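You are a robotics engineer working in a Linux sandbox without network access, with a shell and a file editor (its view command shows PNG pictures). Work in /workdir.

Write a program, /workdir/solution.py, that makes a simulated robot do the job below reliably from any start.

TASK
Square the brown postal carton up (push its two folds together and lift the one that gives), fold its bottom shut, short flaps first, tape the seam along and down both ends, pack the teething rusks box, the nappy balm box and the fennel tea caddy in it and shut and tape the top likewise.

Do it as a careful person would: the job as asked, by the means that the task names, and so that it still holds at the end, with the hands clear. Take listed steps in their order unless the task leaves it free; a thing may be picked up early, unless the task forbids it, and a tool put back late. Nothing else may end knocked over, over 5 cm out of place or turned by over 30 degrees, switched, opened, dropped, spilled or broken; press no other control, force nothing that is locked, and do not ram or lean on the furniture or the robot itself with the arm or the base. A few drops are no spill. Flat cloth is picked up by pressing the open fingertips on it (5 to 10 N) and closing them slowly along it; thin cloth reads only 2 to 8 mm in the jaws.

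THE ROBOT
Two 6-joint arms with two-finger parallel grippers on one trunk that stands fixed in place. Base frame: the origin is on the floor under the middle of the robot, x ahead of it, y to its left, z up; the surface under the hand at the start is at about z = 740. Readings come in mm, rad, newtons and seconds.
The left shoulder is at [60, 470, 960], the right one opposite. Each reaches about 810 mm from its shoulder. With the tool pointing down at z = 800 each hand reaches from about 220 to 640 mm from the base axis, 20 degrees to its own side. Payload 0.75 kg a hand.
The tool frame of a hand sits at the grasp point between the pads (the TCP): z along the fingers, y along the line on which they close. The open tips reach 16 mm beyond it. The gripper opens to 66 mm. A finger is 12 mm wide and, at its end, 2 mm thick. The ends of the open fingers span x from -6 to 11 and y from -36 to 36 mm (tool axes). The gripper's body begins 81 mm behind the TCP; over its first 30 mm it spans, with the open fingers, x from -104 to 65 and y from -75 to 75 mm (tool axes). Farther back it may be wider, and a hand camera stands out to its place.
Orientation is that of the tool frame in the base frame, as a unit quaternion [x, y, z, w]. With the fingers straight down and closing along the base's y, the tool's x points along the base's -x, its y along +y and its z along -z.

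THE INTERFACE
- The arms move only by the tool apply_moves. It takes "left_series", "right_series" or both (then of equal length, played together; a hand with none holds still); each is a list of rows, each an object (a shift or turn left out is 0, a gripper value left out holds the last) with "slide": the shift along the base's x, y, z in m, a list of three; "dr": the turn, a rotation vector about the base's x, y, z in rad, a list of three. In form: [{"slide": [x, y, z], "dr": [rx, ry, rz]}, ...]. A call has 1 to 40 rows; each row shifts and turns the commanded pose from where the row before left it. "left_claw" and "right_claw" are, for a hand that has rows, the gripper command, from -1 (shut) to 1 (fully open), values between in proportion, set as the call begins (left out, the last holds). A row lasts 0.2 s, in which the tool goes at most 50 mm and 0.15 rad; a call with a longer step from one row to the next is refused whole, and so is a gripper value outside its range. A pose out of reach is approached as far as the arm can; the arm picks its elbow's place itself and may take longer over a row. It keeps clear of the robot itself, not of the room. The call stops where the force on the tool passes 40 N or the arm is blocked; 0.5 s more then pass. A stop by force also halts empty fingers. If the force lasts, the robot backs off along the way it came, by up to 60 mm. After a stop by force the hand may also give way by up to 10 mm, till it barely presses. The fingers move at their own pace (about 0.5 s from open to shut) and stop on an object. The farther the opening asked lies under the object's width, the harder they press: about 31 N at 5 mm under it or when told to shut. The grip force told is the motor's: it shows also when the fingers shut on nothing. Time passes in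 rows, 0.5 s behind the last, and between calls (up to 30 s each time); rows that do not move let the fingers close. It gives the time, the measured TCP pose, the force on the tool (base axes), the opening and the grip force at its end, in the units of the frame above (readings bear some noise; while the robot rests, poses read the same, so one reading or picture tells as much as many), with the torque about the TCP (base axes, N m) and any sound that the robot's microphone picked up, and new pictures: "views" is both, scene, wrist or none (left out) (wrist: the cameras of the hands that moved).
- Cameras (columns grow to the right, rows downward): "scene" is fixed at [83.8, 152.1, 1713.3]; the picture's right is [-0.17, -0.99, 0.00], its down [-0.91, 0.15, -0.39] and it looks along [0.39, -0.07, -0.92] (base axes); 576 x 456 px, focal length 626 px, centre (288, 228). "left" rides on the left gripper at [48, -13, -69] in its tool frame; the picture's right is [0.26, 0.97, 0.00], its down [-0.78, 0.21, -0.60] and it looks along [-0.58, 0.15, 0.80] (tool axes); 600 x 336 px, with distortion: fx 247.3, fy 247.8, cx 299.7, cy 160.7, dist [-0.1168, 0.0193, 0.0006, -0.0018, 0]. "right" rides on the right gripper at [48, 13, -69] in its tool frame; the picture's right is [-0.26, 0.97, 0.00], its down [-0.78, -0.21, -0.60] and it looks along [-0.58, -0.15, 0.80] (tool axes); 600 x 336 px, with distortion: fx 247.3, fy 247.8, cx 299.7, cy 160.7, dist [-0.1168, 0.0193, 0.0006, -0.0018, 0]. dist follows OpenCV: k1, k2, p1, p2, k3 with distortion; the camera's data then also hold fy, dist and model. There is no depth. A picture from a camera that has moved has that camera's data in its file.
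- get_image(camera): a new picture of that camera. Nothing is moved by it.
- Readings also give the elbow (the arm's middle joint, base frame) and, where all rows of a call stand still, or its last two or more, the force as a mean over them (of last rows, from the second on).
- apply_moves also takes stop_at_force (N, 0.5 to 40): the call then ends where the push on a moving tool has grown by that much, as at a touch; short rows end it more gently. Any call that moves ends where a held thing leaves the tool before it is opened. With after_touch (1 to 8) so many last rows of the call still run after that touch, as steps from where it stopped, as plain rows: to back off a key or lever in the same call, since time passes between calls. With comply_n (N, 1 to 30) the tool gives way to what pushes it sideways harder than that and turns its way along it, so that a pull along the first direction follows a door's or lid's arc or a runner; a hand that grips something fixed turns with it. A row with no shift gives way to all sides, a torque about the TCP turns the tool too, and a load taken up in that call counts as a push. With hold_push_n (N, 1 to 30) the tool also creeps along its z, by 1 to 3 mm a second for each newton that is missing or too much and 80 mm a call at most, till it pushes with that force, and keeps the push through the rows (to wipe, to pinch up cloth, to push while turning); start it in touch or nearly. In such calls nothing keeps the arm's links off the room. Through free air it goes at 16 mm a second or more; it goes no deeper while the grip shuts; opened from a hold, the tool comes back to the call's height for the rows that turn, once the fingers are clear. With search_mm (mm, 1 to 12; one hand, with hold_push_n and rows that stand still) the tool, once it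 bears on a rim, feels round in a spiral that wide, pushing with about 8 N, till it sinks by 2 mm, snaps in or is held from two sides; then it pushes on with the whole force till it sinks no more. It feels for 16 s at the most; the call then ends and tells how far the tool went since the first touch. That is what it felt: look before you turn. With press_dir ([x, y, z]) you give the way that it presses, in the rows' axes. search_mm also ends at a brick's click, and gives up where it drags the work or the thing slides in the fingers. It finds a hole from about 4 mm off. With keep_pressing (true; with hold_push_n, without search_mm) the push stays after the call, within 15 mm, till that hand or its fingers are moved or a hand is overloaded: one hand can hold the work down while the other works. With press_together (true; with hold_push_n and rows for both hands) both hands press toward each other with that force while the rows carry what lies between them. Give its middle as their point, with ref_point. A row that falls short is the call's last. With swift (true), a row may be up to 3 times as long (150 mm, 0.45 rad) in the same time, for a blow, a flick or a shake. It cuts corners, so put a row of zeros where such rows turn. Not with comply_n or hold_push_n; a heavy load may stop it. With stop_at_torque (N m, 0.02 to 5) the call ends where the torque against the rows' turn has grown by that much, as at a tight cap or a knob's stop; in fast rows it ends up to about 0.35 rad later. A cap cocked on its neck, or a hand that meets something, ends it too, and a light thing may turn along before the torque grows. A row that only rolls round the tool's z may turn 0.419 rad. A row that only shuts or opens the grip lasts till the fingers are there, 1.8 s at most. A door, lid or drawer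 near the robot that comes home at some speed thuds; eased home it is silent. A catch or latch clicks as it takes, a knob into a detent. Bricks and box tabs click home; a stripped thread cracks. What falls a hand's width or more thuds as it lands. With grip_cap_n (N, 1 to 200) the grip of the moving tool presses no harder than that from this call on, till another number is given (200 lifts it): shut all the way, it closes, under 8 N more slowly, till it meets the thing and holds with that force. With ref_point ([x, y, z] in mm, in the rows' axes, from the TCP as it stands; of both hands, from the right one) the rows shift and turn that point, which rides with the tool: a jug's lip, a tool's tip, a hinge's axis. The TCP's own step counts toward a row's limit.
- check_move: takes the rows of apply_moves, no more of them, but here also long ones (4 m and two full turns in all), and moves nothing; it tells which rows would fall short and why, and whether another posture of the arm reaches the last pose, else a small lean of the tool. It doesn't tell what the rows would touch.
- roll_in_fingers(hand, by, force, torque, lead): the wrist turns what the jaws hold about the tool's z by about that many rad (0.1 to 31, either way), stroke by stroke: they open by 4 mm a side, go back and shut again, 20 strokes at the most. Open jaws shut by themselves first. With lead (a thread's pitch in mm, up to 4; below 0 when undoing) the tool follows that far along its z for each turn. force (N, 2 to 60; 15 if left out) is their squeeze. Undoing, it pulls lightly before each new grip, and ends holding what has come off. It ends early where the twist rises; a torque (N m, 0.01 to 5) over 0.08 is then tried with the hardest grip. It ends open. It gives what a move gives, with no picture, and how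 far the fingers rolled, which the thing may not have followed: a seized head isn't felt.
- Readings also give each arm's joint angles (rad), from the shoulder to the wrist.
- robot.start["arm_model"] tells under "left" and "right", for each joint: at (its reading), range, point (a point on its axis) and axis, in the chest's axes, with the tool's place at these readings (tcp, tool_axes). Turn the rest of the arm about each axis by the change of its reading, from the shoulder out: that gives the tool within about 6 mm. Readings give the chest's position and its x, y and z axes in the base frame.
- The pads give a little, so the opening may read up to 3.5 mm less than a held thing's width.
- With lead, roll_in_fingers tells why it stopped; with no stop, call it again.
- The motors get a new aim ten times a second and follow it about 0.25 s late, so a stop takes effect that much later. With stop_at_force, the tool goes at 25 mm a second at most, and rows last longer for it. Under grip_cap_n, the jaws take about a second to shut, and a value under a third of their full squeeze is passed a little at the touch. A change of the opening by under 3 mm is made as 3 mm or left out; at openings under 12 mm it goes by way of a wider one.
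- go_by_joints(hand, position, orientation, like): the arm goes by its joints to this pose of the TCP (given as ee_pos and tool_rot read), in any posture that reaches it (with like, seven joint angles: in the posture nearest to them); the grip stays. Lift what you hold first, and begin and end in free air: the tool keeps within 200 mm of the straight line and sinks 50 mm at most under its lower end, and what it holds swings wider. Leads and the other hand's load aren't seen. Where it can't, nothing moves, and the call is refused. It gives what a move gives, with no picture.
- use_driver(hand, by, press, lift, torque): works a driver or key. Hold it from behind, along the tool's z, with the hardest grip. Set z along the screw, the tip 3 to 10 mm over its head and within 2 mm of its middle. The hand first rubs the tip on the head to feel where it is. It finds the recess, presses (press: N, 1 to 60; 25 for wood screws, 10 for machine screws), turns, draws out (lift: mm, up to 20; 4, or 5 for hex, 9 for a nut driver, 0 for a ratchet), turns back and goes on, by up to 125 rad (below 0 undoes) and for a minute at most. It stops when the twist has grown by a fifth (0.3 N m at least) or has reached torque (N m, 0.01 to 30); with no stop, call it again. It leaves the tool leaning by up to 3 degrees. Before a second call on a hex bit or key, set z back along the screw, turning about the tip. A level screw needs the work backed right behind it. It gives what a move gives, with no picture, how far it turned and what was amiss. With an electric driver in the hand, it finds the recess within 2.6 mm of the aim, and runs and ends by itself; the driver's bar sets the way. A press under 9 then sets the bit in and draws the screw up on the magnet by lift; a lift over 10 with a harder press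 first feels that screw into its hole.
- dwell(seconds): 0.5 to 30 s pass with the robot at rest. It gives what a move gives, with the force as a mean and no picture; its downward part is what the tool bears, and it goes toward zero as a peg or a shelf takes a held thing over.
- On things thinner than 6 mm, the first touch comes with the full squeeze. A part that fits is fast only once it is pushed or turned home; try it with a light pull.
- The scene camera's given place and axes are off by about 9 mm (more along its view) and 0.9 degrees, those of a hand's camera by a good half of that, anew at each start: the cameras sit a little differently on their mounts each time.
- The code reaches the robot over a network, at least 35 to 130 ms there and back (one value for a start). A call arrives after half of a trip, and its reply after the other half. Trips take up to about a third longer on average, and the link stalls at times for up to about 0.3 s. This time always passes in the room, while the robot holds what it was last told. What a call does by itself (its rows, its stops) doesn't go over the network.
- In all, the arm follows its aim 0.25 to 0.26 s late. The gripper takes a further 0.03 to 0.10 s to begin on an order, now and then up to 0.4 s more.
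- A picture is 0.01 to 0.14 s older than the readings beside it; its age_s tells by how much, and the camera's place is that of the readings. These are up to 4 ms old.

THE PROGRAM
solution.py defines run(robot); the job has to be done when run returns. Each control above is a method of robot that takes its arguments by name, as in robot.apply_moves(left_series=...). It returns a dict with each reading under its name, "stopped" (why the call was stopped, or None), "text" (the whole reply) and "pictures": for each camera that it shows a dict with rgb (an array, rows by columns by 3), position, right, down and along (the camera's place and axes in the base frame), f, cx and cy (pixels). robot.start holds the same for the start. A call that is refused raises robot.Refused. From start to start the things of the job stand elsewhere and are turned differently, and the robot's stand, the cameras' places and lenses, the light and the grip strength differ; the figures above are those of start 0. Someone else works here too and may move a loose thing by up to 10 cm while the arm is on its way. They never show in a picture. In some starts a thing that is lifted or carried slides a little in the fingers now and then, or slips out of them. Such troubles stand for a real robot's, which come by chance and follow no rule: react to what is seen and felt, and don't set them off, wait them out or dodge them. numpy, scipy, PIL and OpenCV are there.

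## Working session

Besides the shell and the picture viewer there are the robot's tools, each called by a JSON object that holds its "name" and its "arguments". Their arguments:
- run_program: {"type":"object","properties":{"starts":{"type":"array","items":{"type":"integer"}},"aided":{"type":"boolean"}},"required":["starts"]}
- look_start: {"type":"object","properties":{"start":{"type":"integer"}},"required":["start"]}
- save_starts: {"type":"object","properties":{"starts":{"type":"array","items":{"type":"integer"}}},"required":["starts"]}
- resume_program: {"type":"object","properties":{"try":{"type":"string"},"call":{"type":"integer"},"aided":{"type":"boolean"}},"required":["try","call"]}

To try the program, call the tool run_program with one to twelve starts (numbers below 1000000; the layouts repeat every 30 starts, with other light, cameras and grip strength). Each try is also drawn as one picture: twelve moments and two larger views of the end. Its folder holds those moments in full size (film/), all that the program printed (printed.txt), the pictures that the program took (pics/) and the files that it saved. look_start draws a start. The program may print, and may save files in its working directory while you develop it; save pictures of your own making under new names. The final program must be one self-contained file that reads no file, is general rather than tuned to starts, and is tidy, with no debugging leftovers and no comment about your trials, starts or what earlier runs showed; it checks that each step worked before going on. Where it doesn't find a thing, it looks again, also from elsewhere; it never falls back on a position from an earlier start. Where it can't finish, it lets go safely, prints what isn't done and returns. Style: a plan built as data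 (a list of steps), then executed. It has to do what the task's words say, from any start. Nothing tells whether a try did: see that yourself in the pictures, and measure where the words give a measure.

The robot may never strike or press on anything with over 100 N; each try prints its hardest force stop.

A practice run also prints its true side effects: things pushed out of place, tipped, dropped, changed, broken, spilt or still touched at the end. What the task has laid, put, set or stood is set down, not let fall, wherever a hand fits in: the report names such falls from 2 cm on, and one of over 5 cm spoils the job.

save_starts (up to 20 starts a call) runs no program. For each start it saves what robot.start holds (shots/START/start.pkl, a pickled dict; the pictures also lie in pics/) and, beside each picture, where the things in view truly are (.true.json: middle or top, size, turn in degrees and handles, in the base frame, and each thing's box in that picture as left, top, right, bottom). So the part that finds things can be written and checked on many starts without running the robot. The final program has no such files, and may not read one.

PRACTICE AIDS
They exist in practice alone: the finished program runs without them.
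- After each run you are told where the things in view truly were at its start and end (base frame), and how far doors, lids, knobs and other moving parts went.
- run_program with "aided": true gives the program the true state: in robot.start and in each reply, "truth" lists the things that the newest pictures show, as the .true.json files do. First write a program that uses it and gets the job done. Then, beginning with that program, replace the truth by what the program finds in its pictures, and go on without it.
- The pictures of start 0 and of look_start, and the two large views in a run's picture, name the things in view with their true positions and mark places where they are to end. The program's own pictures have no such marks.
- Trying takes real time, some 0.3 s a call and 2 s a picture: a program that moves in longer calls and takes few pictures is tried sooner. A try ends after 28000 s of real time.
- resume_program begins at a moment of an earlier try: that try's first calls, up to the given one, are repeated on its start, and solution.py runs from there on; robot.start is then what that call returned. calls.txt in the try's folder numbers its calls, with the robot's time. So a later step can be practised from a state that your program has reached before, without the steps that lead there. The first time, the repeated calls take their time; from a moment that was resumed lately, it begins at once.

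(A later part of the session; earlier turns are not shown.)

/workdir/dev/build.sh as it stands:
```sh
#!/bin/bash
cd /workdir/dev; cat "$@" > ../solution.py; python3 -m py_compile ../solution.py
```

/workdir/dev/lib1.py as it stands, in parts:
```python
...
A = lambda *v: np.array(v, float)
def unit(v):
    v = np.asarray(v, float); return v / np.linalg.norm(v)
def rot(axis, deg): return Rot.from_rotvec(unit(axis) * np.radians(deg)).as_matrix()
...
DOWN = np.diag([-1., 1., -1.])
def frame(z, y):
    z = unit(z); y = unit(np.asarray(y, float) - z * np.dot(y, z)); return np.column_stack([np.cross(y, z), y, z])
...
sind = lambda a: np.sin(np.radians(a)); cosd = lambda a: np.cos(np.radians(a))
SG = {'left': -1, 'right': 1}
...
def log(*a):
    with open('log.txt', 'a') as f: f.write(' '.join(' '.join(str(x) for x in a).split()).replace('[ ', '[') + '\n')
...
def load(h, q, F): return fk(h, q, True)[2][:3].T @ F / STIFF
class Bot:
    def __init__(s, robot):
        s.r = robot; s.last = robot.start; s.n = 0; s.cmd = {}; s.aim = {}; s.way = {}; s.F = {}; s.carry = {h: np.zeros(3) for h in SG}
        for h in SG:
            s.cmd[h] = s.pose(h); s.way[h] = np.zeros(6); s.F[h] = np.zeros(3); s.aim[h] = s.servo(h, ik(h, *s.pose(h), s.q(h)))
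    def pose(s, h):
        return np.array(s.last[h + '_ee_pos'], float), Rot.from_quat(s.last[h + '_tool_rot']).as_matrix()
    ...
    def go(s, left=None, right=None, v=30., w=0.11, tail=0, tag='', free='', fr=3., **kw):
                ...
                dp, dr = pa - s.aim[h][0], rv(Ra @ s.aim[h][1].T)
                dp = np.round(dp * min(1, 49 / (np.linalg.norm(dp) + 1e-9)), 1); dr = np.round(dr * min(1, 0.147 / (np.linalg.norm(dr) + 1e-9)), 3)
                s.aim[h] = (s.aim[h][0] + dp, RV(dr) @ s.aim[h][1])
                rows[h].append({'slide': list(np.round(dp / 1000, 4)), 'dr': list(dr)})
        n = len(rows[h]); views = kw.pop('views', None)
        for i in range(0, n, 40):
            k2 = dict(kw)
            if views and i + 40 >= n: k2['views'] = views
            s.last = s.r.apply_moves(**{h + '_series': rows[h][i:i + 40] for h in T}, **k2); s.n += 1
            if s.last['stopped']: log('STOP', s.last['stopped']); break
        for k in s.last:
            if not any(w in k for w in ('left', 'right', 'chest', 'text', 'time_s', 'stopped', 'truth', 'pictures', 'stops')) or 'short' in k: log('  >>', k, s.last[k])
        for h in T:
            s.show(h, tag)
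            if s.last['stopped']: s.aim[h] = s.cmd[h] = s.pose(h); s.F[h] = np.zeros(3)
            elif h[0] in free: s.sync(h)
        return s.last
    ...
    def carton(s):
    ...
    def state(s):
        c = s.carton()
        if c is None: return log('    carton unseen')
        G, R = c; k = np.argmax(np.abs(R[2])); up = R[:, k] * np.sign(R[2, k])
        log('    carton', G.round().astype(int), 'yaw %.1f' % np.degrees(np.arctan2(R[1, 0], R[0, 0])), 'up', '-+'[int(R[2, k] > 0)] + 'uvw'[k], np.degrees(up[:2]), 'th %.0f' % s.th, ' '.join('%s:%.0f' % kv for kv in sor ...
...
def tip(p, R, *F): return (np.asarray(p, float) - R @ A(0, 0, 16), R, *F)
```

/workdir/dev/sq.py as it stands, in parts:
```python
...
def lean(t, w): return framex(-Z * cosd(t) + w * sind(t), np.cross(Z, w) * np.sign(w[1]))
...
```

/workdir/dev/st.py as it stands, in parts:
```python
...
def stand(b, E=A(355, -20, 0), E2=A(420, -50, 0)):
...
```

```bash
cd /workdir; dev/L | cut -c1-330; dev/S scene 7 4 0.9 60,40,500,420
```

```text
carton [450 -73 828] yaw -89.5 up +w [0. -0.2] th 86
!! joints left [374.7 152.8 980.5] [40.9 -2.4 119.8 13.2 21.2 31.1] [47.4 -3.2 120.7 -15.2 19.3 60.5]
1 l [268 43 909] e [-2.4 0.2 2. ] 0.3 F [-1 2 4] w 42.9 q [88 37 101 -84 82 137]
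1 r [275 -202 915] e [1.9 -0.4 8.6] 1.4 F [0 1 2] w 43.1 q [86 19 139 -91 80 157]
2 l [286 42 895] e [0.5 -1. 0.2] 0.3 F [-2 8 4] w 42.9 q [86 39 100 -86 80 138]
2 r [288 -203 897] e [0. -1.9 2.9] 0.4 F [-2 -6 4] w 43.1 q [83 23 138 -94 79 161]
3 l [331 44 888] e [1.2 0.4 0.8] 0.5 F [-2 8 5] w 42.9 q [80 40 99 -91 77 139]
3 r [333 -201 887] e [0.9 -0.5 0.5] 0.5 F [-3 -6 3] w 43.1 q [74 25 136 -102 75 161]
carton [454 -74 829] yaw -88.2 up +w [0.3 -0. ] th 86
4 l [329 40 888] e [-0.9 -3.2 1.3] 1.0 F [-1 4 3] w 2.5 q [81 41 99 -91 76 138]
4 r [331 -195 888] e [-1.2 5.6 1.3] 1.1 F [-2 -1 3] w 2.7 q [75 25 136 -103 75 161]
carton [452 -78 828] yaw -88.0 up +w [-0. -0.1] th 86 lb:-3
5 l [354 68 1042] e [-4.6 -4.7 -2.8] 1.0 F [-4 6 -5] w 2.5 q [66 16 79 -33 72 72]
5 r [358 -166 1045] e [-2.2 5.2 1.2] 1.4 F [-4 -5 -5] w 2.5 q [59 0 100 -33 64 68]
carton [392 -47 914] yaw -89.0 up -v [-38.8 -0.6] th 86
6 l [411 99 1016] e [-2.1 -3.2 0.9] 1.1 F [-13 11 -7] w 2.5 q [44 41 37 8 109 45]
6 r [411 -139 1017] e [-2.3 3.3 1.6] 1.1 F [-13 -9 -6] w 2.5 q [41 32 52 7 104 41]
carton [344 -18 904] yaw -90.0 up -v [2.8 0.6] th 87
7 l [412 98 994] e [-1.5 -3.7 -4.7] 0.9 F [14 -16 4] w 2.5 q [44 40 42 7 105 44]
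7 r [412 -139 1001] e [-1.1 3.4 2.8] 1.1 F [10 10 3] w 2.5 q [41 32 55 7 101 40]
carton [344 -19 885] yaw -89.9 up -v [3.2 2.2] th 87 lb:3 rb:-3
8 r [414 -141 1000] e [0.6 1.2 1.9] 0.3 F [10 8 3] w 39.3 q [40 32 55 7 101 41]
carton [347 -17 883] yaw -88.9 up -v [3. 1.] th 87 lb:2
9 r [333 -330 1061] e [2.8 -0.4 1.2] 0.4 F [7 4 4] w 39.3 q [27 -10 101 0 89 27]
carton [348 -15 881] yaw -88.8 up -v [2.9 0. ] th 87
10 l [375 77 994] e [0.7 -0.7 -4. ] 0.6 F [11 -13 2] w 2.3 q [47 30 59 10 91 92]
carton [408 -56 879] yaw -48.7 up -v [1.1 1. ] th 91
11 l [299 8 998] e [0.7 0.4 -0.8] 0.2 F [-6 12 -4] w 2.3 q [61 27 64 5 80 150]
carton [421 -57 879] yaw -2.3 up -v [0.7 0.5] th 90
12 l [299 8 998] e [1.2 -0.3 -0.4] 0.3 F [-4 6 -1] w 39.3 q [61 27 64 5 80 150]
carton [420 -58 876] yaw -2.3 up -v [-0. -0.] th 90
13 l [301 300 1059] e [1.4 -0.3 -0.9] 0.2 F [8 -5 3] w 39.3 q [35 -12 103 0 89 35]
carton [421 -58 876] yaw -2.3 up -v [0. 0.] th 90
```

View /workdir/pics/a.png

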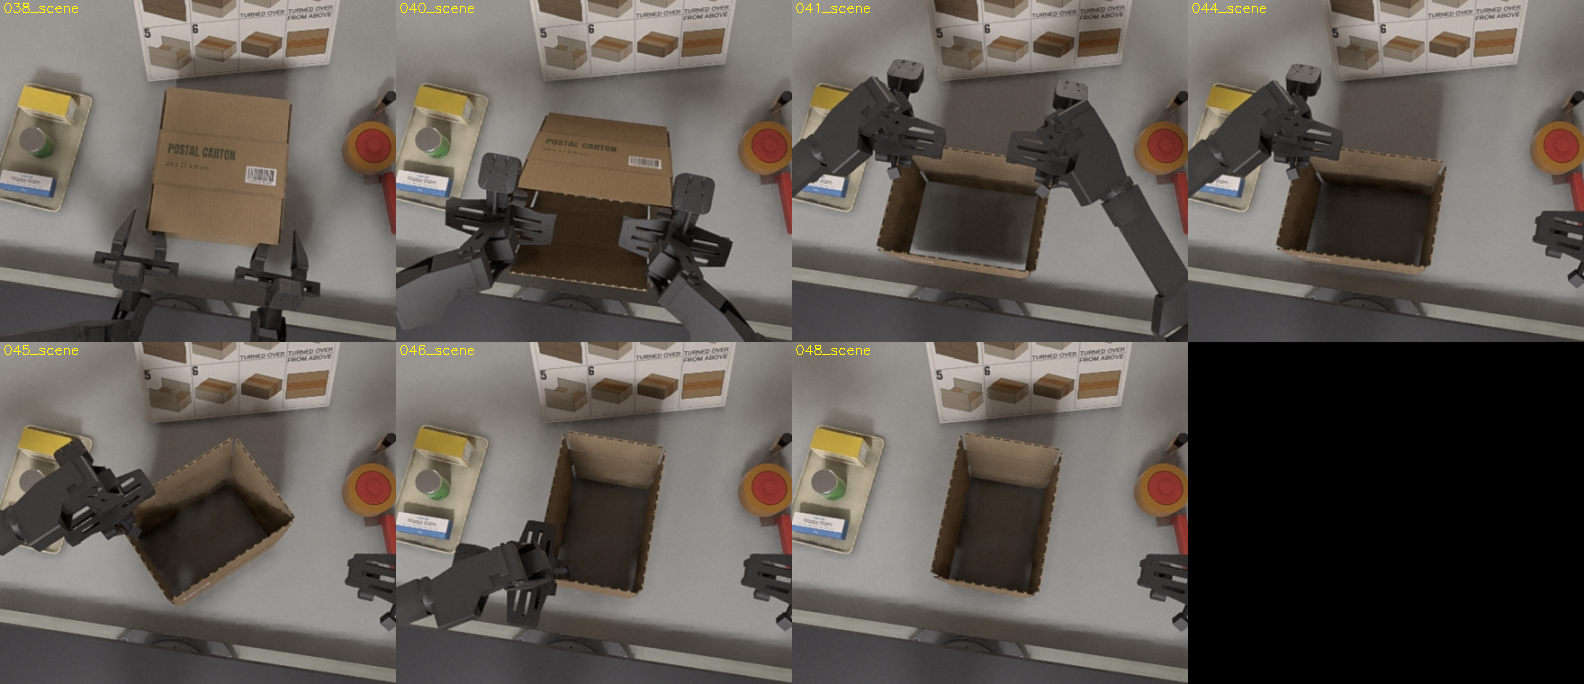

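```bash
cd /workdir; tail -2 runs/032_start5/calls.txt
cat > dev/m.py <<'E'
def upright(b):
    G, R = b.carton(); n = unit(R[:, 0] * A(1, 1, 0)); n = n * np.sign(n[0]); return G, np.column_stack([n, np.cross(Z, n), Z])
def run(robot):
    b = Bot(robot)
    G, K = upright(b); n, l = K[:, 0], K[:, 1]; H = G + 47 * Z
    Rl = K @ rot(Y, 0) @ DOWN; pl = G + K @ A(70, 87, 136.5 - 10)
    b.go(left=(pl + 50 * Z, Rl), right=tip(H - 145 * n + 130 * Z, K @ DOWN), left_claw=.2, right_claw=-1, free='lr', tail=1)
    b.go(left=(pl, Rl), v=10, tail=1, free='l')
    b.go(left=(pl, Rl), left_claw=-1, tail=3, free=''); b.state()
    arc = lambda a, r=68: tip(H + n * (-121.75 + r * sind(a) - 8 * cosd(a) * (a < 90)) + Z * (r * cosd(a) + 2), K @ DOWN)
    b.go(right=arc(-15), v=10, tail=1, free='r')
    for a in (20, 45):
        b.go(right=arc(a), v=6, tail=1, views='scene'); b.state()
    for top, hold in ((90, 0), (90, 30), (120, 0), (150, 0)):
        b.go(right=[arc(a) for a in np.arange(60, top + 1, 10)], v=8, tail=1, views='scene'); b.state()
        if hold: b.r.dwell(seconds=hold)
        b.go(right=[arc(a) for a in np.arange(top, 29, -15)], v=12, tail=1, views='scene'); b.state()
    b.last = b.r.dwell(seconds=30); b.state()
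E
dev/build.sh lib1.py sq.py gun.py st.py m.py
```

```text
35 146.9 s apply_moves
36 152.2 s apply_moves
```

{"name": "resume_program", "arguments": {"try": "runs/032_start5", "call": 36, "aided": true}}

```text
start 5: the program crashed; ended at 152 s after 0 calls; force stops 0; side effects: none; picture: runs/033_start5/film.png
truly, at the start (base frame, mm): brown postal carton middle [446.0, 0.0, 742.0], turned -89.0 degrees; teething rusks box middle [556.0, 310.0, 779.0], turned -95.0 degrees; brown postal carton inside top [401.0, -1.0, 828.0], turned -89.0 degrees; nappy balm box middle [382.0, 325.0, 761.0], turned -91.0 degrees; fennel tea caddy middle [469.0, 317.0, 780.0], turned -95.0 degrees; brown postal carton front bottom flap middle [352.0, -2.0, 742.0], turned to 0.0 degrees (shut 90.0, open 0.0); brown postal carton left bottom flap middle [355.0, 33.0, 749.0], turned to 0.0 degrees (shut 90.0, open 0.0); brown postal carton back bottom flap middle [356.0, -172.0, 752.0], turned to 0.0 degrees (shut 90.0, open 0.0); brown postal carton left wall middle [445.0, 35.0, 749.0], turned to 2.0 degrees (shut 90.0, open 0.0); brown postal carton back wall middle [450.0, -170.0, 752.0], turned to 178.0 degrees (shut 90.0, open 0.0); brown postal carton left top flap middle [535.0, 38.0, 749.0], turned to 0.0 degrees (shut 90.0, open 0.0); brown postal carton front top flap middle [540.0, 3.0, 742.0], turned to 0.0 degrees (shut 90.0, open 0.0); brown postal carton back top flap middle [544.0, -167.0, 752.0], turned to 0.0 degrees (shut 90.0, open 0.0); cream goods tray middle [471.0, 317.0, 747.0], turned -95.0 degrees
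truly, at the end (base frame, mm): brown postal carton middle [418.0, -145.0, 876.0], turned -2.0 degrees; teething rusks box middle [556.0, 310.0, 779.0], turned -95.0 degrees; brown postal carton inside top [422.0, -58.0, 921.0], turned -2.0 degrees; nappy balm box middle [382.0, 325.0, 761.0], turned -91.0 degrees; fennel tea caddy middle [469.0, 317.0, 780.0], turned -95.0 degrees; brown postal carton front bottom flap middle [418.0, -145.0, 970.0], turned to 0.0 degrees (shut 90.0, open 0.0); brown postal carton left bottom flap middle [298.0, -53.0, 966.0], turned to -1.3 degrees (shut 90.0, open 0.0); brown postal carton back bottom flap middle [423.0, 29.0, 970.0], turned to -0.1 degrees (shut 90.0, open 0.0); brown postal carton left wall middle [299.0, -53.0, 876.0], turned to 90.5 degrees (shut 90.0, open 0.0); brown postal carton front top flap middle [418.0, -144.0, 783.0], turned to 0.3 degrees (shut 90.0, open 0.0); brown postal carton back wall middle [423.0, 29.0, 876.0], turned to 89.5 degrees (shut 90.0, open 0.0); brown postal carton right bottom flap middle [543.0, -63.0, 966.0], turned to -1.2 degrees (shut 90.0, open 0.0); cream goods tray middle [471.0, 317.0, 747.0], turned -95.0 degrees; red tape gun middle [534.0, -415.0, 769.0], turned 15.0 degrees; brown postal carton right wall middle [542.0, -63.0, 876.0], turned to 90.5 degrees (shut 90.0, open 0.0); brown postal carton left top flap middle [299.0, -53.0, 787.0], turned to -0.0 degrees (shut 90.0, open 0.0)
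truly, parts that move: brown postal carton front bottom flap turns from 90 (shut) to 0 (open) degrees: 0 at the start, 0 to 0 on the way, 0 at the end; brown postal carton left bottom flap turns from 90 (shut) to 0 (open) degrees: 0 at the start, -3.4 to 2.6 on the way, -1.3 at the end; brown postal carton back bottom flap turns from 90 (shut) to 0 (open) degrees: 0 at the start, -0.1 to 0 on the way, -0.1 at the end; brown postal carton left wall turns from 90 (shut) to 0 (open) degrees: 2 at the start, 2 to 91.4 on the way, 90.5 at the end; brown postal carton back wall turns from 90 (shut) to 0 (open) degrees: 178 at the start, 88.6 to 178 on the way, 89.5 at the end; brown postal carton left top flap turns from 90 (shut) to 0 (open) degrees: 0 at the start, 0 to 0 on the way, -0 at the end; brown postal carton front top flap turns from 90 (shut) to 0 (open) degrees: 0 at the start, 0 to 0.3 on the way, 0.3 at the end; brown postal carton back top flap turns from 90 (shut) to 0 (open) degrees: 0 at the start, -0.5 to 0.1 on the way, -0.5 at the end
Traceback (most recent call last):
  File "solution.py", line 233, in run
    b.go(left=(pl + 50 * Z, Rl), right=tip(H - 145 * n + 130 * Z, K @ DOWN), left_claw=.2, right_claw=-1, free='lr', tail=1)
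    ~~~~^^^^^^^^^^^^^^^^^^^^^^^^^^^^^^^^^^^^^^^^^^^^^^^^^^^^^^^^^^^^^^^^^^^^^^^^^^^^^^^^^^^^^^^^^^^^^^^^^^^^^^^^^^^^^^^^^^^^
  File "solution.py", line 84, in go
    if q1 is None: log('!! reach', tag, h, p); raise RuntimeError('reach ' + tag)
                                               ^^^^^^^^^^^^^^^^^^^^^^^^^^^^^^^^^^
RuntimeError: reach
```

```bash
cd /workdir; dev/L | cut -c1-330; dev/S scene 8 4 0.9 60,40,500,420
```

```text
!! reach left [445.8 94.6 1054.4]
```

View /workdir/pics/a.png

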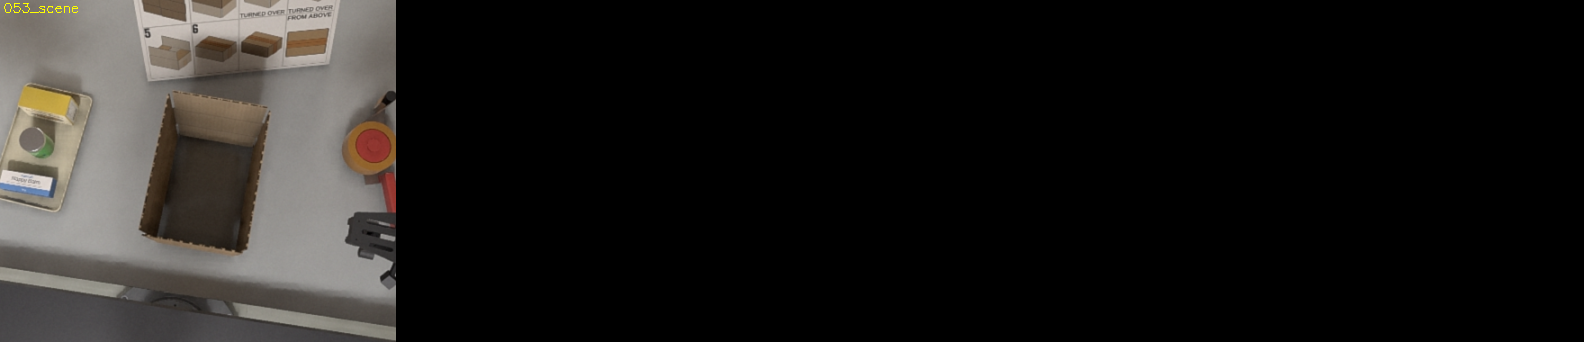

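```bash
cd /workdir; python3 - <<'E'
s=open('dev/lib1.py').read()
s=s.replace("""            s.last = s.r.apply_moves(**{h + '_series': rows[h][i:i + 40] for h in T}, **k2); s.n += 1
""","""            if hasattr(s.r, 'dry'): s.r.dry(s, T, cm); s.n += 1; continue
            s.last = s.r.apply_moves(**{h + '_series': rows[h][i:i + 40] for h in T}, **k2); s.n += 1; s.keep()
""")
s=s.replace("    def pose(s, h):","""    def keep(s):
        with open('states.pkl', 'ab') as f: pickle.dump({k: v for k, v in s.last.items() if k not in ('pictures', 'text')}, f)
    def pose(s, h):""")
s=s.replace("        for h in SG:\n            s.cmd[h] = s.pose(h); s.way","        s.keep()\n        for h in SG:\n            s.cmd[h] = s.pose(h); s.way")
open('dev/lib1.py','w').write(s)
E
cat > dev/dry.py <<'E'
# dry.py RUN CALL : run solution.py against a perfect follower from that call's saved state
import sys,os,pickle,glob,runpy,numpy as np
from scipy.spatial.transform import Rotation as Rot
def states(run):
    d=glob.glob('/workdir/runs/%s*'%run)[0]; S=[]
    with open(d+'/states.pkl','rb') as f:
        while True:
            try: S.append(pickle.load(f))
            except EOFError: break
    return d,S
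if __name__=='__main__':
    d,S=states(sys.argv[1]); t={int(l.split()[0]):float(l.split()[1]) for l in open(d+'/calls.txt')}; t[0]=0
    st=min(S,key=lambda s:abs(s['time_s']-t[int(sys.argv[2])])); st.setdefault('stopped',None); st['text']=''
    os.makedirs('/tmp/dry',exist_ok=True); os.chdir('/tmp/dry'); [os.remove(f) for f in glob.glob('*')]
    M=runpy.run_path('/workdir/solution.py'); low={}
    class R:
        start=st
        def dwell(s,**k): return st
        def dry(s,b,T,cm):
            for h in T:
                q=b.q(h)
                for p,Rr,F in cm[h]: q=M['ik'](h,p,Rr,q)
                st[h+'_ee_pos']=list(p); st[h+'_tool_rot']=Rot.from_matrix(Rr).as_quat(); st[h+'_joint angles']=list(np.insert(q,2,0))
            st['stopped']=None; b.last=st
    try: M['run'](R())
    finally: os.system("grep -v carton log.txt | %s | sed 's/ e \\[.*\\] w/ w/' | cut -c1-200"%('cat' if len(sys.argv)>3 else "grep '!!'"))
E
cat > dev/m.py <<'E'
def upright(b, ref=X):
    G, R = b.carton(); n = unit(R[:, 0] * A(1, 1, 0)); n = n * np.sign(n @ ref); return G, np.column_stack([n, np.cross(Z, n), Z])
def run(robot):
    b = Bot(robot)
    b.go(left=(None, None), right=(None, None), left_claw=.2, right_claw=.2, tail=3, free='')
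    b.go(left=(b.cmd['left'][0] + 45 * Z - 8 * X, None), right=(b.cmd['right'][0] + 45 * Z - 8 * X, None), tail=1, views='scene', free='lr'); b.state()
    G, K = upright(b, -Y); u = K[:, 0]; H = G + 47 * Z - 12 * K[:, 1]
    def arc(a, s, r=68):
        return tip(H + s * u * (121.75 - r * sind(a) + 6 * cosd(a) * (a < 90)) + Z * (r * cosd(a) + 2), lean(np.interp(a, [0, 90, 125, 150], [35, 30, 25, 8]), -s * u))
    two = lambda As, **kw: b.go(left=[arc(a, -1) for a in As], right=[arc(a, 1) for a in As], **kw)
    b.go(left=(arc(-20, -1)[0] + 50 * Z, arc(-20, -1)[1]), right=(arc(-20, 1)[0] + 50 * Z, arc(-20, 1)[1]), left_claw=-1, right_claw=-1, free='lr', tail=1)
    two([-20], v=10, tail=1, free='lr')
    for a in (0, 20, 45):
        two([a], v=6, tail=1, views='scene'); b.state()
    for top, hold in ((90, 0), (90, 30), (120, 0), (150, 0)):
        two(np.arange(60, top + 1, 10), v=8, tail=1, views='scene'); b.state()
        if hold: b.r.dwell(seconds=hold)
        two(np.arange(top, 14, -15), v=12, tail=1, views='scene'); b.state()
    b.last = b.r.dwell(seconds=30); b.state()
E
dev/build.sh lib1.py sq.py gun.py st.py m.py
```

```text
(no output)
```

{"name": "resume_program", "arguments": {"try": "runs/032_start5", "call": 30, "aided": true}}

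```text
start 5: the program crashed; ended at 132 s after 0 calls; force stops 0; side effects: parcel left bottom is still touched; parcel right bottom is still touched; picture: runs/034_start5/film.png
truly, at the start (base frame, mm): brown postal carton middle [446.0, 0.0, 742.0], turned -89.0 degrees; teething rusks box middle [556.0, 310.0, 779.0], turned -95.0 degrees; brown postal carton inside top [401.0, -1.0, 828.0], turned -89.0 degrees; nappy balm box middle [382.0, 325.0, 761.0], turned -91.0 degrees; fennel tea caddy middle [469.0, 317.0, 780.0], turned -95.0 degrees; brown postal carton front bottom flap middle [352.0, -2.0, 742.0], turned to 0.0 degrees (shut 90.0, open 0.0); brown postal carton left bottom flap middle [355.0, 33.0, 749.0], turned to 0.0 degrees (shut 90.0, open 0.0); brown postal carton back bottom flap middle [356.0, -172.0, 752.0], turned to 0.0 degrees (shut 90.0, open 0.0); brown postal carton left wall middle [445.0, 35.0, 749.0], turned to 2.0 degrees (shut 90.0, open 0.0); brown postal carton back wall middle [450.0, -170.0, 752.0], turned to 178.0 degrees (shut 90.0, open 0.0); brown postal carton left top flap middle [535.0, 38.0, 749.0], turned to 0.0 degrees (shut 90.0, open 0.0); brown postal carton front top flap middle [540.0, 3.0, 742.0], turned to 0.0 degrees (shut 90.0, open 0.0); brown postal carton back top flap middle [544.0, -167.0, 752.0], turned to 0.0 degrees (shut 90.0, open 0.0); cream goods tray middle [471.0, 317.0, 747.0], turned -95.0 degrees
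truly, at the end (base frame, mm): brown postal carton middle [257.0, -15.0, 890.0], turned -90.0 degrees; teething rusks box middle [556.0, 310.0, 779.0], turned -95.0 degrees; brown postal carton inside top [346.0, -13.0, 930.0], turned -90.0 degrees; nappy balm box middle [382.0, 325.0, 761.0], turned -91.0 degrees; fennel tea caddy middle [469.0, 317.0, 780.0], turned -95.0 degrees; brown postal carton left bottom flap middle [349.0, 104.0, 971.0], turned to 2.6 degrees (shut 90.0, open 0.0); brown postal carton right bottom flap middle [349.0, -139.0, 980.0], turned to -2.8 degrees (shut 90.0, open 0.0); brown postal carton back bottom flap middle [436.0, -19.0, 974.0], turned to -0.1 degrees (shut 90.0, open 0.0); brown postal carton left wall middle [344.0, 103.0, 881.0], turned to 87.3 degrees (shut 90.0, open 0.0); brown postal carton right wall middle [344.0, -141.0, 890.0], turned to 87.3 degrees (shut 90.0, open 0.0); brown postal carton back wall middle [430.0, -23.0, 881.0], turned to 92.7 degrees (shut 90.0, open 0.0); brown postal carton front bottom flap middle [262.0, -11.0, 984.0], turned to 0.0 degrees (shut 90.0, open 0.0); brown postal carton left top flap middle [339.0, 99.0, 791.0], turned to -0.0 degrees (shut 90.0, open 0.0); brown postal carton right top flap middle [339.0, -144.0, 800.0], turned to 0.0 degrees (shut 90.0, open 0.0); brown postal carton back top flap middle [425.0, -26.0, 787.0], turned to 0.0 degrees (shut 90.0, open 0.0); brown postal carton front top flap middle [252.0, -19.0, 796.0], turned to 0.3 degrees (shut 90.0, open 0.0)
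truly, parts that move: brown postal carton front bottom flap turns from 90 (shut) to 0 (open) degrees: 0 at the start, 0 to 0 on the way, 0 at the end; brown postal carton left bottom flap turns from 90 (shut) to 0 (open) degrees: 0 at the start, -3.4 to 2.6 on the way, 2.6 at the end; brown postal carton back bottom flap turns from 90 (shut) to 0 (open) degrees: 0 at the start, -0.1 to 0 on the way, -0.1 at the end; brown postal carton left wall turns from 90 (shut) to 0 (open) degrees: 2 at the start, 2 to 87.3 on the way, 87.3 at the end; brown postal carton back wall turns from 90 (shut) to 0 (open) degrees: 178 at the start, 92.7 to 178 on the way, 92.7 at the end; brown postal carton left top flap turns from 90 (shut) to 0 (open) degrees: 0 at the start, 0 to 0 on the way, -0 at the end; brown postal carton front top flap turns from 90 (shut) to 0 (open) degrees: 0 at the start, 0 to 0.3 on the way, 0.3 at the end; brown postal carton back top flap turns from 90 (shut) to 0 (open) degrees: 0 at the start, 0 to 0 on the way, 0 at the end
Traceback (most recent call last):
  File "solution.py", line 235, in run
    b.go(left=(None, None), right=(None, None), left_claw=.2, right_claw=.2, tail=3, free='')
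    ~~~~^^^^^^^^^^^^^^^^^^^^^^^^^^^^^^^^^^^^^^^^^^^^^^^^^^^^^^^^^^^^^^^^^^^^^^^^^^^^^^^^^^^^^
  File "solution.py", line 99, in go
    if hasattr(s.r, 'dry'): s.r.dry(s, T, cm); s.n += 1; continue
                            ~~~~~~~^^^^^^^^^^
TypeError: Robot.__getattr__.<locals>.call() takes 0 positional arguments but 3 were given
```

```bash
cd /workdir; dev/L | cut -c1-330; dev/S scene 8 4 0.9 60,40,500,420
```

```text
cat: /workdir/runs/034_start5/log.txt: No such file or directory
ls: cannot access 'runs/034_start5/pics/*scene.png': No such file or directory
Traceback (most recent call last):
  File "/workdir/dev/sheet.py", line 12, in <module>
    H=max(i.shape[0] for i in ims);W=max(i.shape[1] for i in ims)
ValueError: max() iterable argument is empty
```

View /workdir/pics/a.png

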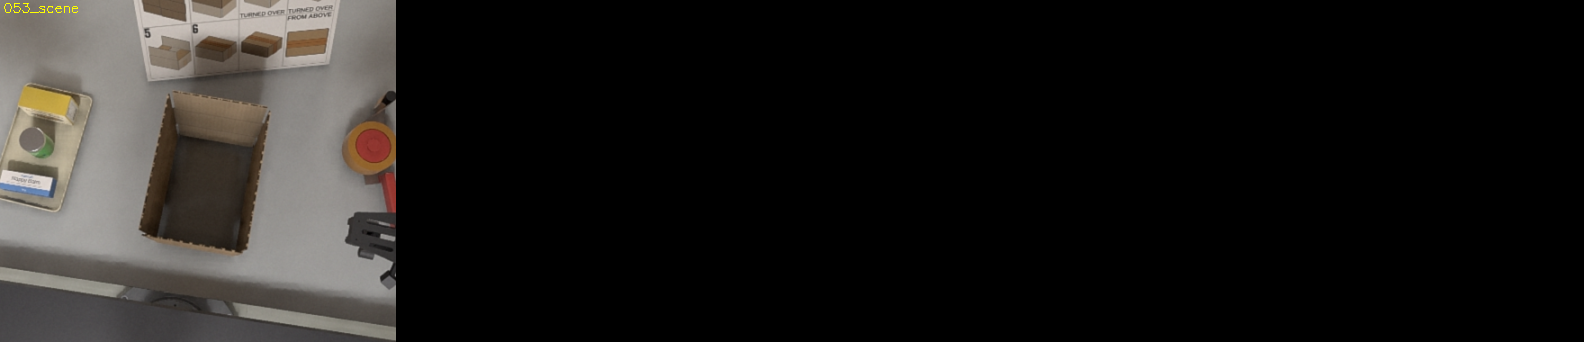

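```bash
cd /workdir; sed -i "s/if hasattr(s.r, 'dry'):/if hasattr(type(s.r), 'dry'):/" dev/lib1.py; dev/build.sh lib1.py sq.py gun.py st.py m.py; python3 dev/dry.py 034 30
```

```text
(no output)
```

{"name": "resume_program", "arguments": {"try": "runs/032_start5", "call": 30, "aided": true}}

```text
start 5: the program ran to its end; ended at 236 s after 17 calls; force stops 0; side effects: none; picture: runs/035_start5/film.png
truly, at the start (base frame, mm): brown postal carton middle [446.0, 0.0, 742.0], turned -89.0 degrees; teething rusks box middle [556.0, 310.0, 779.0], turned -95.0 degrees; brown postal carton inside top [401.0, -1.0, 828.0], turned -89.0 degrees; nappy balm box middle [382.0, 325.0, 761.0], turned -91.0 degrees; fennel tea caddy middle [469.0, 317.0, 780.0], turned -95.0 degrees; brown postal carton front bottom flap middle [352.0, -2.0, 742.0], turned to 0.0 degrees (shut 90.0, open 0.0); brown postal carton left bottom flap middle [355.0, 33.0, 749.0], turned to 0.0 degrees (shut 90.0, open 0.0); brown postal carton back bottom flap middle [356.0, -172.0, 752.0], turned to 0.0 degrees (shut 90.0, open 0.0); brown postal carton left wall middle [445.0, 35.0, 749.0], turned to 2.0 degrees (shut 90.0, open 0.0); brown postal carton back wall middle [450.0, -170.0, 752.0], turned to 178.0 degrees (shut 90.0, open 0.0); brown postal carton left top flap middle [535.0, 38.0, 749.0], turned to 0.0 degrees (shut 90.0, open 0.0); brown postal carton front top flap middle [540.0, 3.0, 742.0], turned to 0.0 degrees (shut 90.0, open 0.0); brown postal carton back top flap middle [544.0, -167.0, 752.0], turned to 0.0 degrees (shut 90.0, open 0.0); cream goods tray middle [471.0, 317.0, 747.0], turned -95.0 degrees
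truly, at the end (base frame, mm): brown postal carton middle [266.0, -18.0, 876.0], turned -91.0 degrees; teething rusks box middle [556.0, 310.0, 779.0], turned -95.0 degrees; brown postal carton inside top [353.0, -20.0, 921.0], turned -91.0 degrees; nappy balm box middle [382.0, 325.0, 761.0], turned -91.0 degrees; fennel tea caddy middle [469.0, 317.0, 780.0], turned -95.0 degrees; brown postal carton left bottom flap middle [353.0, 58.0, 936.0], turned to 72.2 degrees (shut 90.0, open 0.0); brown postal carton right bottom flap middle [353.0, -103.0, 935.0], turned to 74.0 degrees (shut 90.0, open 0.0); brown postal carton left wall middle [355.0, 99.0, 876.0], turned to 87.9 degrees (shut 90.0, open 0.0); brown postal carton right wall middle [351.0, -145.0, 876.0], turned to 87.9 degrees (shut 90.0, open 0.0); brown postal carton front bottom flap middle [265.0, -18.0, 970.0], turned to -1.4 degrees (shut 90.0, open 0.0); brown postal carton back bottom flap middle [439.0, -27.0, 970.0], turned to 1.1 degrees (shut 90.0, open 0.0); brown postal carton back wall middle [440.0, -27.0, 876.0], turned to 92.1 degrees (shut 90.0, open 0.0); brown postal carton left top flap middle [355.0, 99.0, 786.0], turned to -0.0 degrees (shut 90.0, open 0.0); brown postal carton right top flap middle [351.0, -145.0, 786.0], turned to 0.0 degrees (shut 90.0, open 0.0); brown postal carton front top flap middle [268.0, -18.0, 783.0], turned to 2.1 degrees (shut 90.0, open 0.0); brown postal carton back top flap middle [436.0, -27.0, 783.0], turned to 4.2 degrees (shut 90.0, open 0.0)
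truly, parts that move: brown postal carton front bottom flap turns from 90 (shut) to 0 (open) degrees: 0 at the start, -3.6 to 0 on the way, -1.4 at the end; brown postal carton left bottom flap turns from 90 (shut) to 0 (open) degrees: 0 at the start, 0 to 137.2 on the way, 72.2 at the end; brown postal carton back bottom flap turns from 90 (shut) to 0 (open) degrees: 0 at the start, -1.4 to 12.7 on the way, 1.1 at the end; brown postal carton left wall turns from 90 (shut) to 0 (open) degrees: 2 at the start, 2 to 88.3 on the way, 87.9 at the end; brown postal carton back wall turns from 90 (shut) to 0 (open) degrees: 178 at the start, 91.7 to 178 on the way, 92.1 at the end; brown postal carton left top flap turns from 90 (shut) to 0 (open) degrees: 0 at the start, 0 to 0 on the way, -0 at the end; brown postal carton front top flap turns from 90 (shut) to 0 (open) degrees: 0 at the start, -4.4 to 2.2 on the way, 2.1 at the end; brown postal carton back top flap turns from 90 (shut) to 0 (open) degrees: 0 at the start, -0.3 to 17.1 on the way, 4.2 at the end
```

```bash
cd /workdir; dev/L | cut -c1-330; dev/S scene 8 4 0.9 60,40,500,420
```

```text
1 l [413 101 993] e [2. 2.8 -0.4] 0.6 F [15 -15 5]
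1 r [413 -141 1000] e [1.3 -2.3 -1. ] 0.7 F [11 8 2]
2 l [406 105 1047] e [2.2 6.4 8.8] 1.1 F [-13 13 -7]
2 r [407 -143 1039] e [3.3 -4.6 -6.9] 1.3 F [-2 0 -5]
carton [346 -21 876] yaw -91.2 up -v [-0. 0.] th 86
3 l [339 140 1053] e [2.5 0.9 1. ] 1.1 F [8 -6 2]
3 r [330 -183 1057] e [-0.1 -2.3 4.6] 0.6 F [8 6 3]
4 l [338 140 1002] e [1.7 0.8 -0.4] 0.4 F [1 0 4]
4 r [331 -182 1005] e [0.3 -1.2 2.7] 0.3 F [0 0 5]
5 l [335 115 1006] e [-1.5 -0.7 -0. ] 0.3 F [-6 6 0]
5 r [330 -157 1006] e [-0.9 0.9 -0.2] 0.2 F [-6 -4 -2]
carton [346 -21 876] yaw -91.2 up -v [-0. 0.] th 86
6 l [340 96 1003] e [4.6 3.4 0.1] 0.8 F [-6 10 0]
6 r [334 -138 1003] e [2.7 -3.9 0.8] 0.8 F [-6 -8 0]
carton [348 -22 876] yaw -91.2 up -v [0. -0.] th 87 lb:12 rb:12
7 l [342 73 987] e [7. 7.4 0.5] 0.9 F [-5 12 1]
7 r [338 -111 988] e [6.2 -3.9 1.1] 0.9 F [-7 -11 -1]
carton [348 -23 876] yaw -91.3 up -v [-0. -0.] th 87 lb:37 rb:38
8 l [339 44 944] e [4.6 3.2 4.5] 0.5 F [3 2 6]
8 r [336 -84 944] e [3.9 -1.3 5.2] 1.2 F [2 0 7]
carton [345 -24 876] yaw -91.3 up -v [-0. 0.] th 88 ft:2 lb:90 rb:84
9 l [334 96 1001] e [-2.3 -2.1 -3.6] 0.5 F [8 -8 0]
9 r [331 -138 1004] e [0.1 1.6 -0.1] 0.1 F [7 7 1]
carton [343 -23 876] yaw -91.0 up -v [-0. 0.] th 87 ft:2 lb:46 rb:42
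10 l [337 41 943] e [2.3 0.3 4. ] 0.7 F [0 1 6]
10 r [335 -83 943] e [2.6 -0.2 4.2] 0.8 F [1 0 6]
carton [344 -23 876] yaw -91.2 up -v [0. -0.] th 88 lb:90 rb:84
11 l [335 96 1003] e [-0.7 -1.8 -1.3] 0.5 F [7 -8 0]
11 r [331 -138 1004] e [-0.4 2.1 -0.4] 0.2 F [8 8 1]
carton [342 -22 876] yaw -91.1 up -v [-0. 0.] th 87 ft:2 lb:55 rb:52
12 l [344 45 926] e [8.6 -3.8 20.8] 3.5 F [3 -2 17]
12 r [341 -85 927] e [8.5 5.6 21.3] 3.7 F [0 -2 20]
carton [349 -22 876] yaw -91.2 up -v [0.1 -0. ] th 88 bt:4 lb:106 rb:100
13 l [336 99 1003] e [0.3 0.6 -1. ] 0.5 F [7 -8 0]
13 r [331 -138 1005] e [0.3 1.8 0.4] 0.2 F [8 6 0]
carton [342 -22 876] yaw -91.1 up -v [0. 0.] th 88 ft:2 lb:60 rb:56
14 l [352 66 909] e [16.9 -3. 26.9] 4.3 F [-3 8 17]
14 r [350 -108 909] e [18.4 3.1 26.8] 4.6 F [-4 -8 20]
carton [370 -24 874] yaw -91.2 up -v [1.3 -0. ] th 88 bb:13 bt:17 fb:-4 ft:-4 lb:137 rb:130
15 l [336 98 1003] e [-0.2 -0.6 -1.5] 0.5 F [8 -7 -1]
15 r [330 -137 1005] e [-1.1 2.5 0.6] 0.1 F [7 7 0]
carton [353 -23 876] yaw -90.9 up -v [0. -0.] th 88 bt:4 ft:2 lb:72 rb:74
carton [353 -23 876] yaw -90.9 up -v [0. -0.] th 88 bt:4 ft:2 lb:72 rb:74
```

View /workdir/pics/a.png

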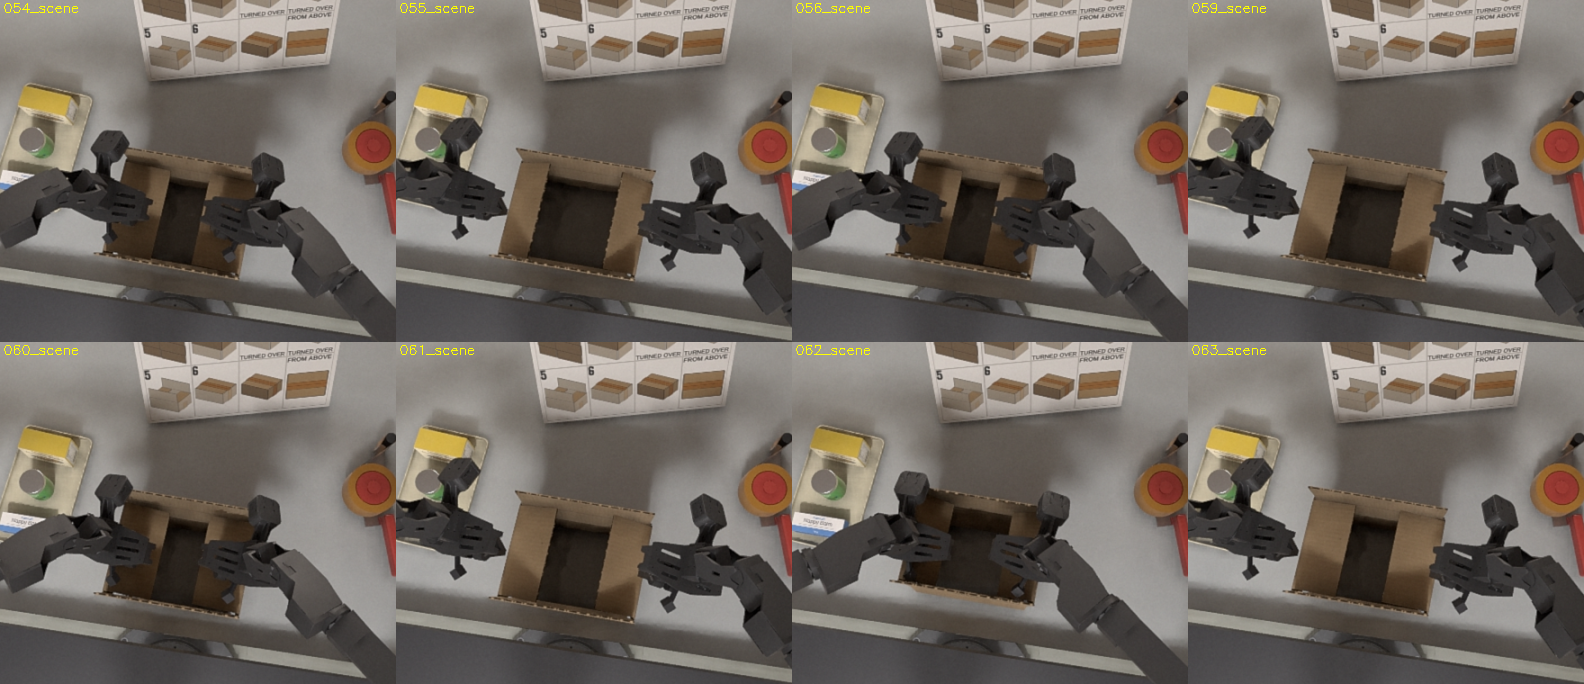

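```bash
cd /workdir
cat > dev/m.py <<'E'
def upright(b, ref=X):
    G, R = b.carton(); n = unit(R[:, 0] * A(1, 1, 0)); n = n * np.sign(n @ ref); return G, np.column_stack([n, np.cross(Z, n), Z])
def run(robot):
    b = Bot(robot)
    G, K = upright(b, -Y); u = K[:, 0]; E2 = A(420, -50, G[2])
    def hold(G, K, back=0):
        R = K @ rot(Y, -30) @ frame(-Z, Y); R = R if R[0, 0] * K[0, 0] + R[1, 0] * K[1, 0] > 0 else R @ rot(Z, 180)
        return G + K @ A(-70, 87, 124) - back * R[:, 2], R
    b.go(left=[(b.cmd['left'][0] + 50 * Z, None), hold(G, K, 50)], right=(A(330, -330, 1060), DOWN), left_claw=.2, tail=1, free='lr')
    b.go(left=hold(G, K), v=10, tail=1); b.go(left=(None, None), left_claw=-1, tail=3); b.state()
    b.go(left=[hold(G + (E2 - G) * min(1, 2 * t) + 2 * Z, rot(Z, 90 * t) @ K) for t in np.linspace(.1, 1, 10)], v=10, w=.06, tail=1, views='scene'); b.state()
    b.go(left=(None, None), left_claw=.2, tail=3)
    b.go(left=[hold(E2, rot(Z, 90) @ K, 50), (A(380, 150, 1080), lean(35, -Y))], tail=1, views='scene', free='l'); b.state()
    G, K = upright(b); l = K[:, 1]; H = G + 50.5 * Z
    def arc(a, s, r=62):
        return tip(H + s * l * (86.75 - r * sind(a) + 6 * cosd(a) * (a < 90)) + Z * (r * cosd(a) + 2), lean(35, -s * l))
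    two = lambda As, **kw: b.go(left=[arc(a, 1) for a in As], right=[arc(a, -1) for a in As], **kw)
    b.go(left=(arc(-20, 1)[0] + 50 * Z, arc(-20, 1)[1]), right=(arc(-20, -1)[0] + 50 * Z, arc(-20, -1)[1]), left_claw=-1, right_claw=-1, free='lr', tail=1)
    two([-20], v=10, tail=1, free='lr')
    for a in (10, 25, 40, 55, 70, 90):
        two([a], v=5, tail=2, views='scene'); b.state()
E
dev/build.sh lib1.py sq.py gun.py st.py m.py; python3 dev/dry.py 035 42
```

```text
!! joints left [434.6 61.4 1002.3] [46.4 19.9 79. 3.6 51.3 172.8] [47.1 19.9 79. 1.2 51.1 177.6]
!! joints left [351.6 38.3 1002.3] [66. 23.2 73.9 -28.5 71.5 251.4] [66. 23.2 73.9 -28.5 71.5 251.4]
!! joints left [339.1 38.5 1023. ] [66. 23.2 73.9 -28.5 71.5 251.4] [67.4 21.7 72.3 -28.3 74.9 251.1]
!! reach right [419.7 -126.3 1053.5]Traceback (most recent call last):
  File "/workdir/dev/dry.py", line 25, in <module>
    try: M['run'](R())
         ~~~~~~~~^^^^^
  File "/workdir/solution.py", line 248, in run
    b.go(left=(arc(-20, 1)[0] + 50 * Z, arc(-20, 1)[1]), right=(arc(-20, -1)[0] + 50 * Z, arc(-20, -1)[1]), left_claw=-1, right_claw=-1, free='lr', tail=1)
    ~~~~^^^^^^^^^^^^^^^^^^^^^^^^^^^^^^^^^^^^^^^^^^^^^^^^^^^^^^^^^^^^^^^^^^^^^^^^^^^^^^^^^^^^^^^^^^^^^^^^^^^^^^^^^^^^^^^^^^^^^^^^^^^^^^^^^^^^^^^^^^^^^^^^^^^
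  File "/workdir/solution.py", line 87, in go
    if q1 is None: log('!! reach', tag, h, p); raise RuntimeError('reach ' + tag)
                                               ^^^^^^^^^^^^^^^^^^^^^^^^^^^^^^^^^^
RuntimeError: reach 
```

```bash
cd /workdir; python3 - <<'E'
s=open('dev/m.py').read()
s=s.replace("R = K @ rot(Y, -30) @ frame(-Z, Y); R = R if R[0, 0] * K[0, 0] + R[1, 0] * K[1, 0] > 0 else R @ rot(Z, 180)","R = K @ rot(Y, -30) @ frame(-Z, -Y)")
s=s.replace("G, K = upright(b); l","G, K = upright(b) if not hasattr(type(robot), 'dry') else (E2, np.eye(3)); l")
open('dev/m.py','w').write(s)
E
dev/build.sh lib1.py sq.py gun.py st.py m.py; python3 dev/dry.py 035 42 v
```

```text
1 l [431 71 1044] e [0. 0. 0.] 0.0 F [7 -8 0]
1 r [330 -330 1060] e [0. 0. 0.] 0.0 F [8 8 1]
2 l [430 46 1000] e [0. 0. 0.] 0.0 F [7 -8 0]
3 l [430 46 1000] e [0. 0. 0.] 0.0 F [7 -8 0]
!! joints left [434.6 61.4 1002.3] [46.4 19.9 79. 3.6 51.3 172.8] [47.1 19.9 79. 1.2 51.1 177.6]
4 l [352 38 1002] e [0. 0. 0.] 0.0 F [7 -8 0]
!! joints left [351.6 38.3 1002.3] [66. 23.2 73.9 -28.5 71.5 251.4] [66. 23.2 73.9 -28.5 71.5 251.4]
5 l [352 38 1002] e [0. 0. 0.] 0.0 F [7 -8 0]
!! joints left [339.1 38.5 1023. ] [66. 23.2 73.9 -28.5 71.5 251.4] [67.4 21.7 72.3 -28.3 74.9 251.1]
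6 l [380 150 1080] e [0. 0. 0.] 0.0 F [7 -8 0]
7 l [420 73 1050] e [0. 0. 0.] 0.0 F [7 -8 0]
7 r [420 -173 1050] e [0. 0. 0.] 0.0 F [8 8 1]
8 l [420 73 1000] e [0. 0. 0.] 0.0 F [7 -8 0]
8 r [420 -173 1000] e [0. 0. 0.] 0.0 F [8 8 1]
9 l [420 41 1003] e [0. 0. 0.] 0.0 F [7 -8 0]
9 r [420 -141 1003] e [0. 0. 0.] 0.0 F [8 8 1]
10 l [420 25 998] e [0. 0. 0.] 0.0 F [7 -8 0]
10 r [420 -125 998] e [0. 0. 0.] 0.0 F [8 8 1]
11 l [420 11 989] e [0. 0. 0.] 0.0 F [7 -8 0]
11 r [420 -111 989] e [0. 0. 0.] 0.0 F [8 8 1]
12 l [420 -1 978] e [0. 0. 0.] 0.0 F [7 -8 0]
12 r [420 -99 978] e [0. 0. 0.] 0.0 F [8 8 1]
13 l [420 -10 963] e [0. 0. 0.] 0.0 F [7 -8 0]
13 r [420 -90 963] e [0. 0. 0.] 0.0 F [8 8 1]
14 l [420 -16 942] e [0. 0. 0.] 0.0 F [7 -8 0]
14 r [420 -84 942] e [0. 0. 0.] 0.0 F [8 8 1]
```

```bash
cd /workdir; sed -i 's/rot(Y, -30) @ frame(-Z, -Y)/rot(Y, -30) @ frame(-Z, Y)/' dev/m.py; dev/build.sh lib1.py sq.py gun.py st.py m.py; python3 dev/dry.py 035 42
```

```text
(no output)
```

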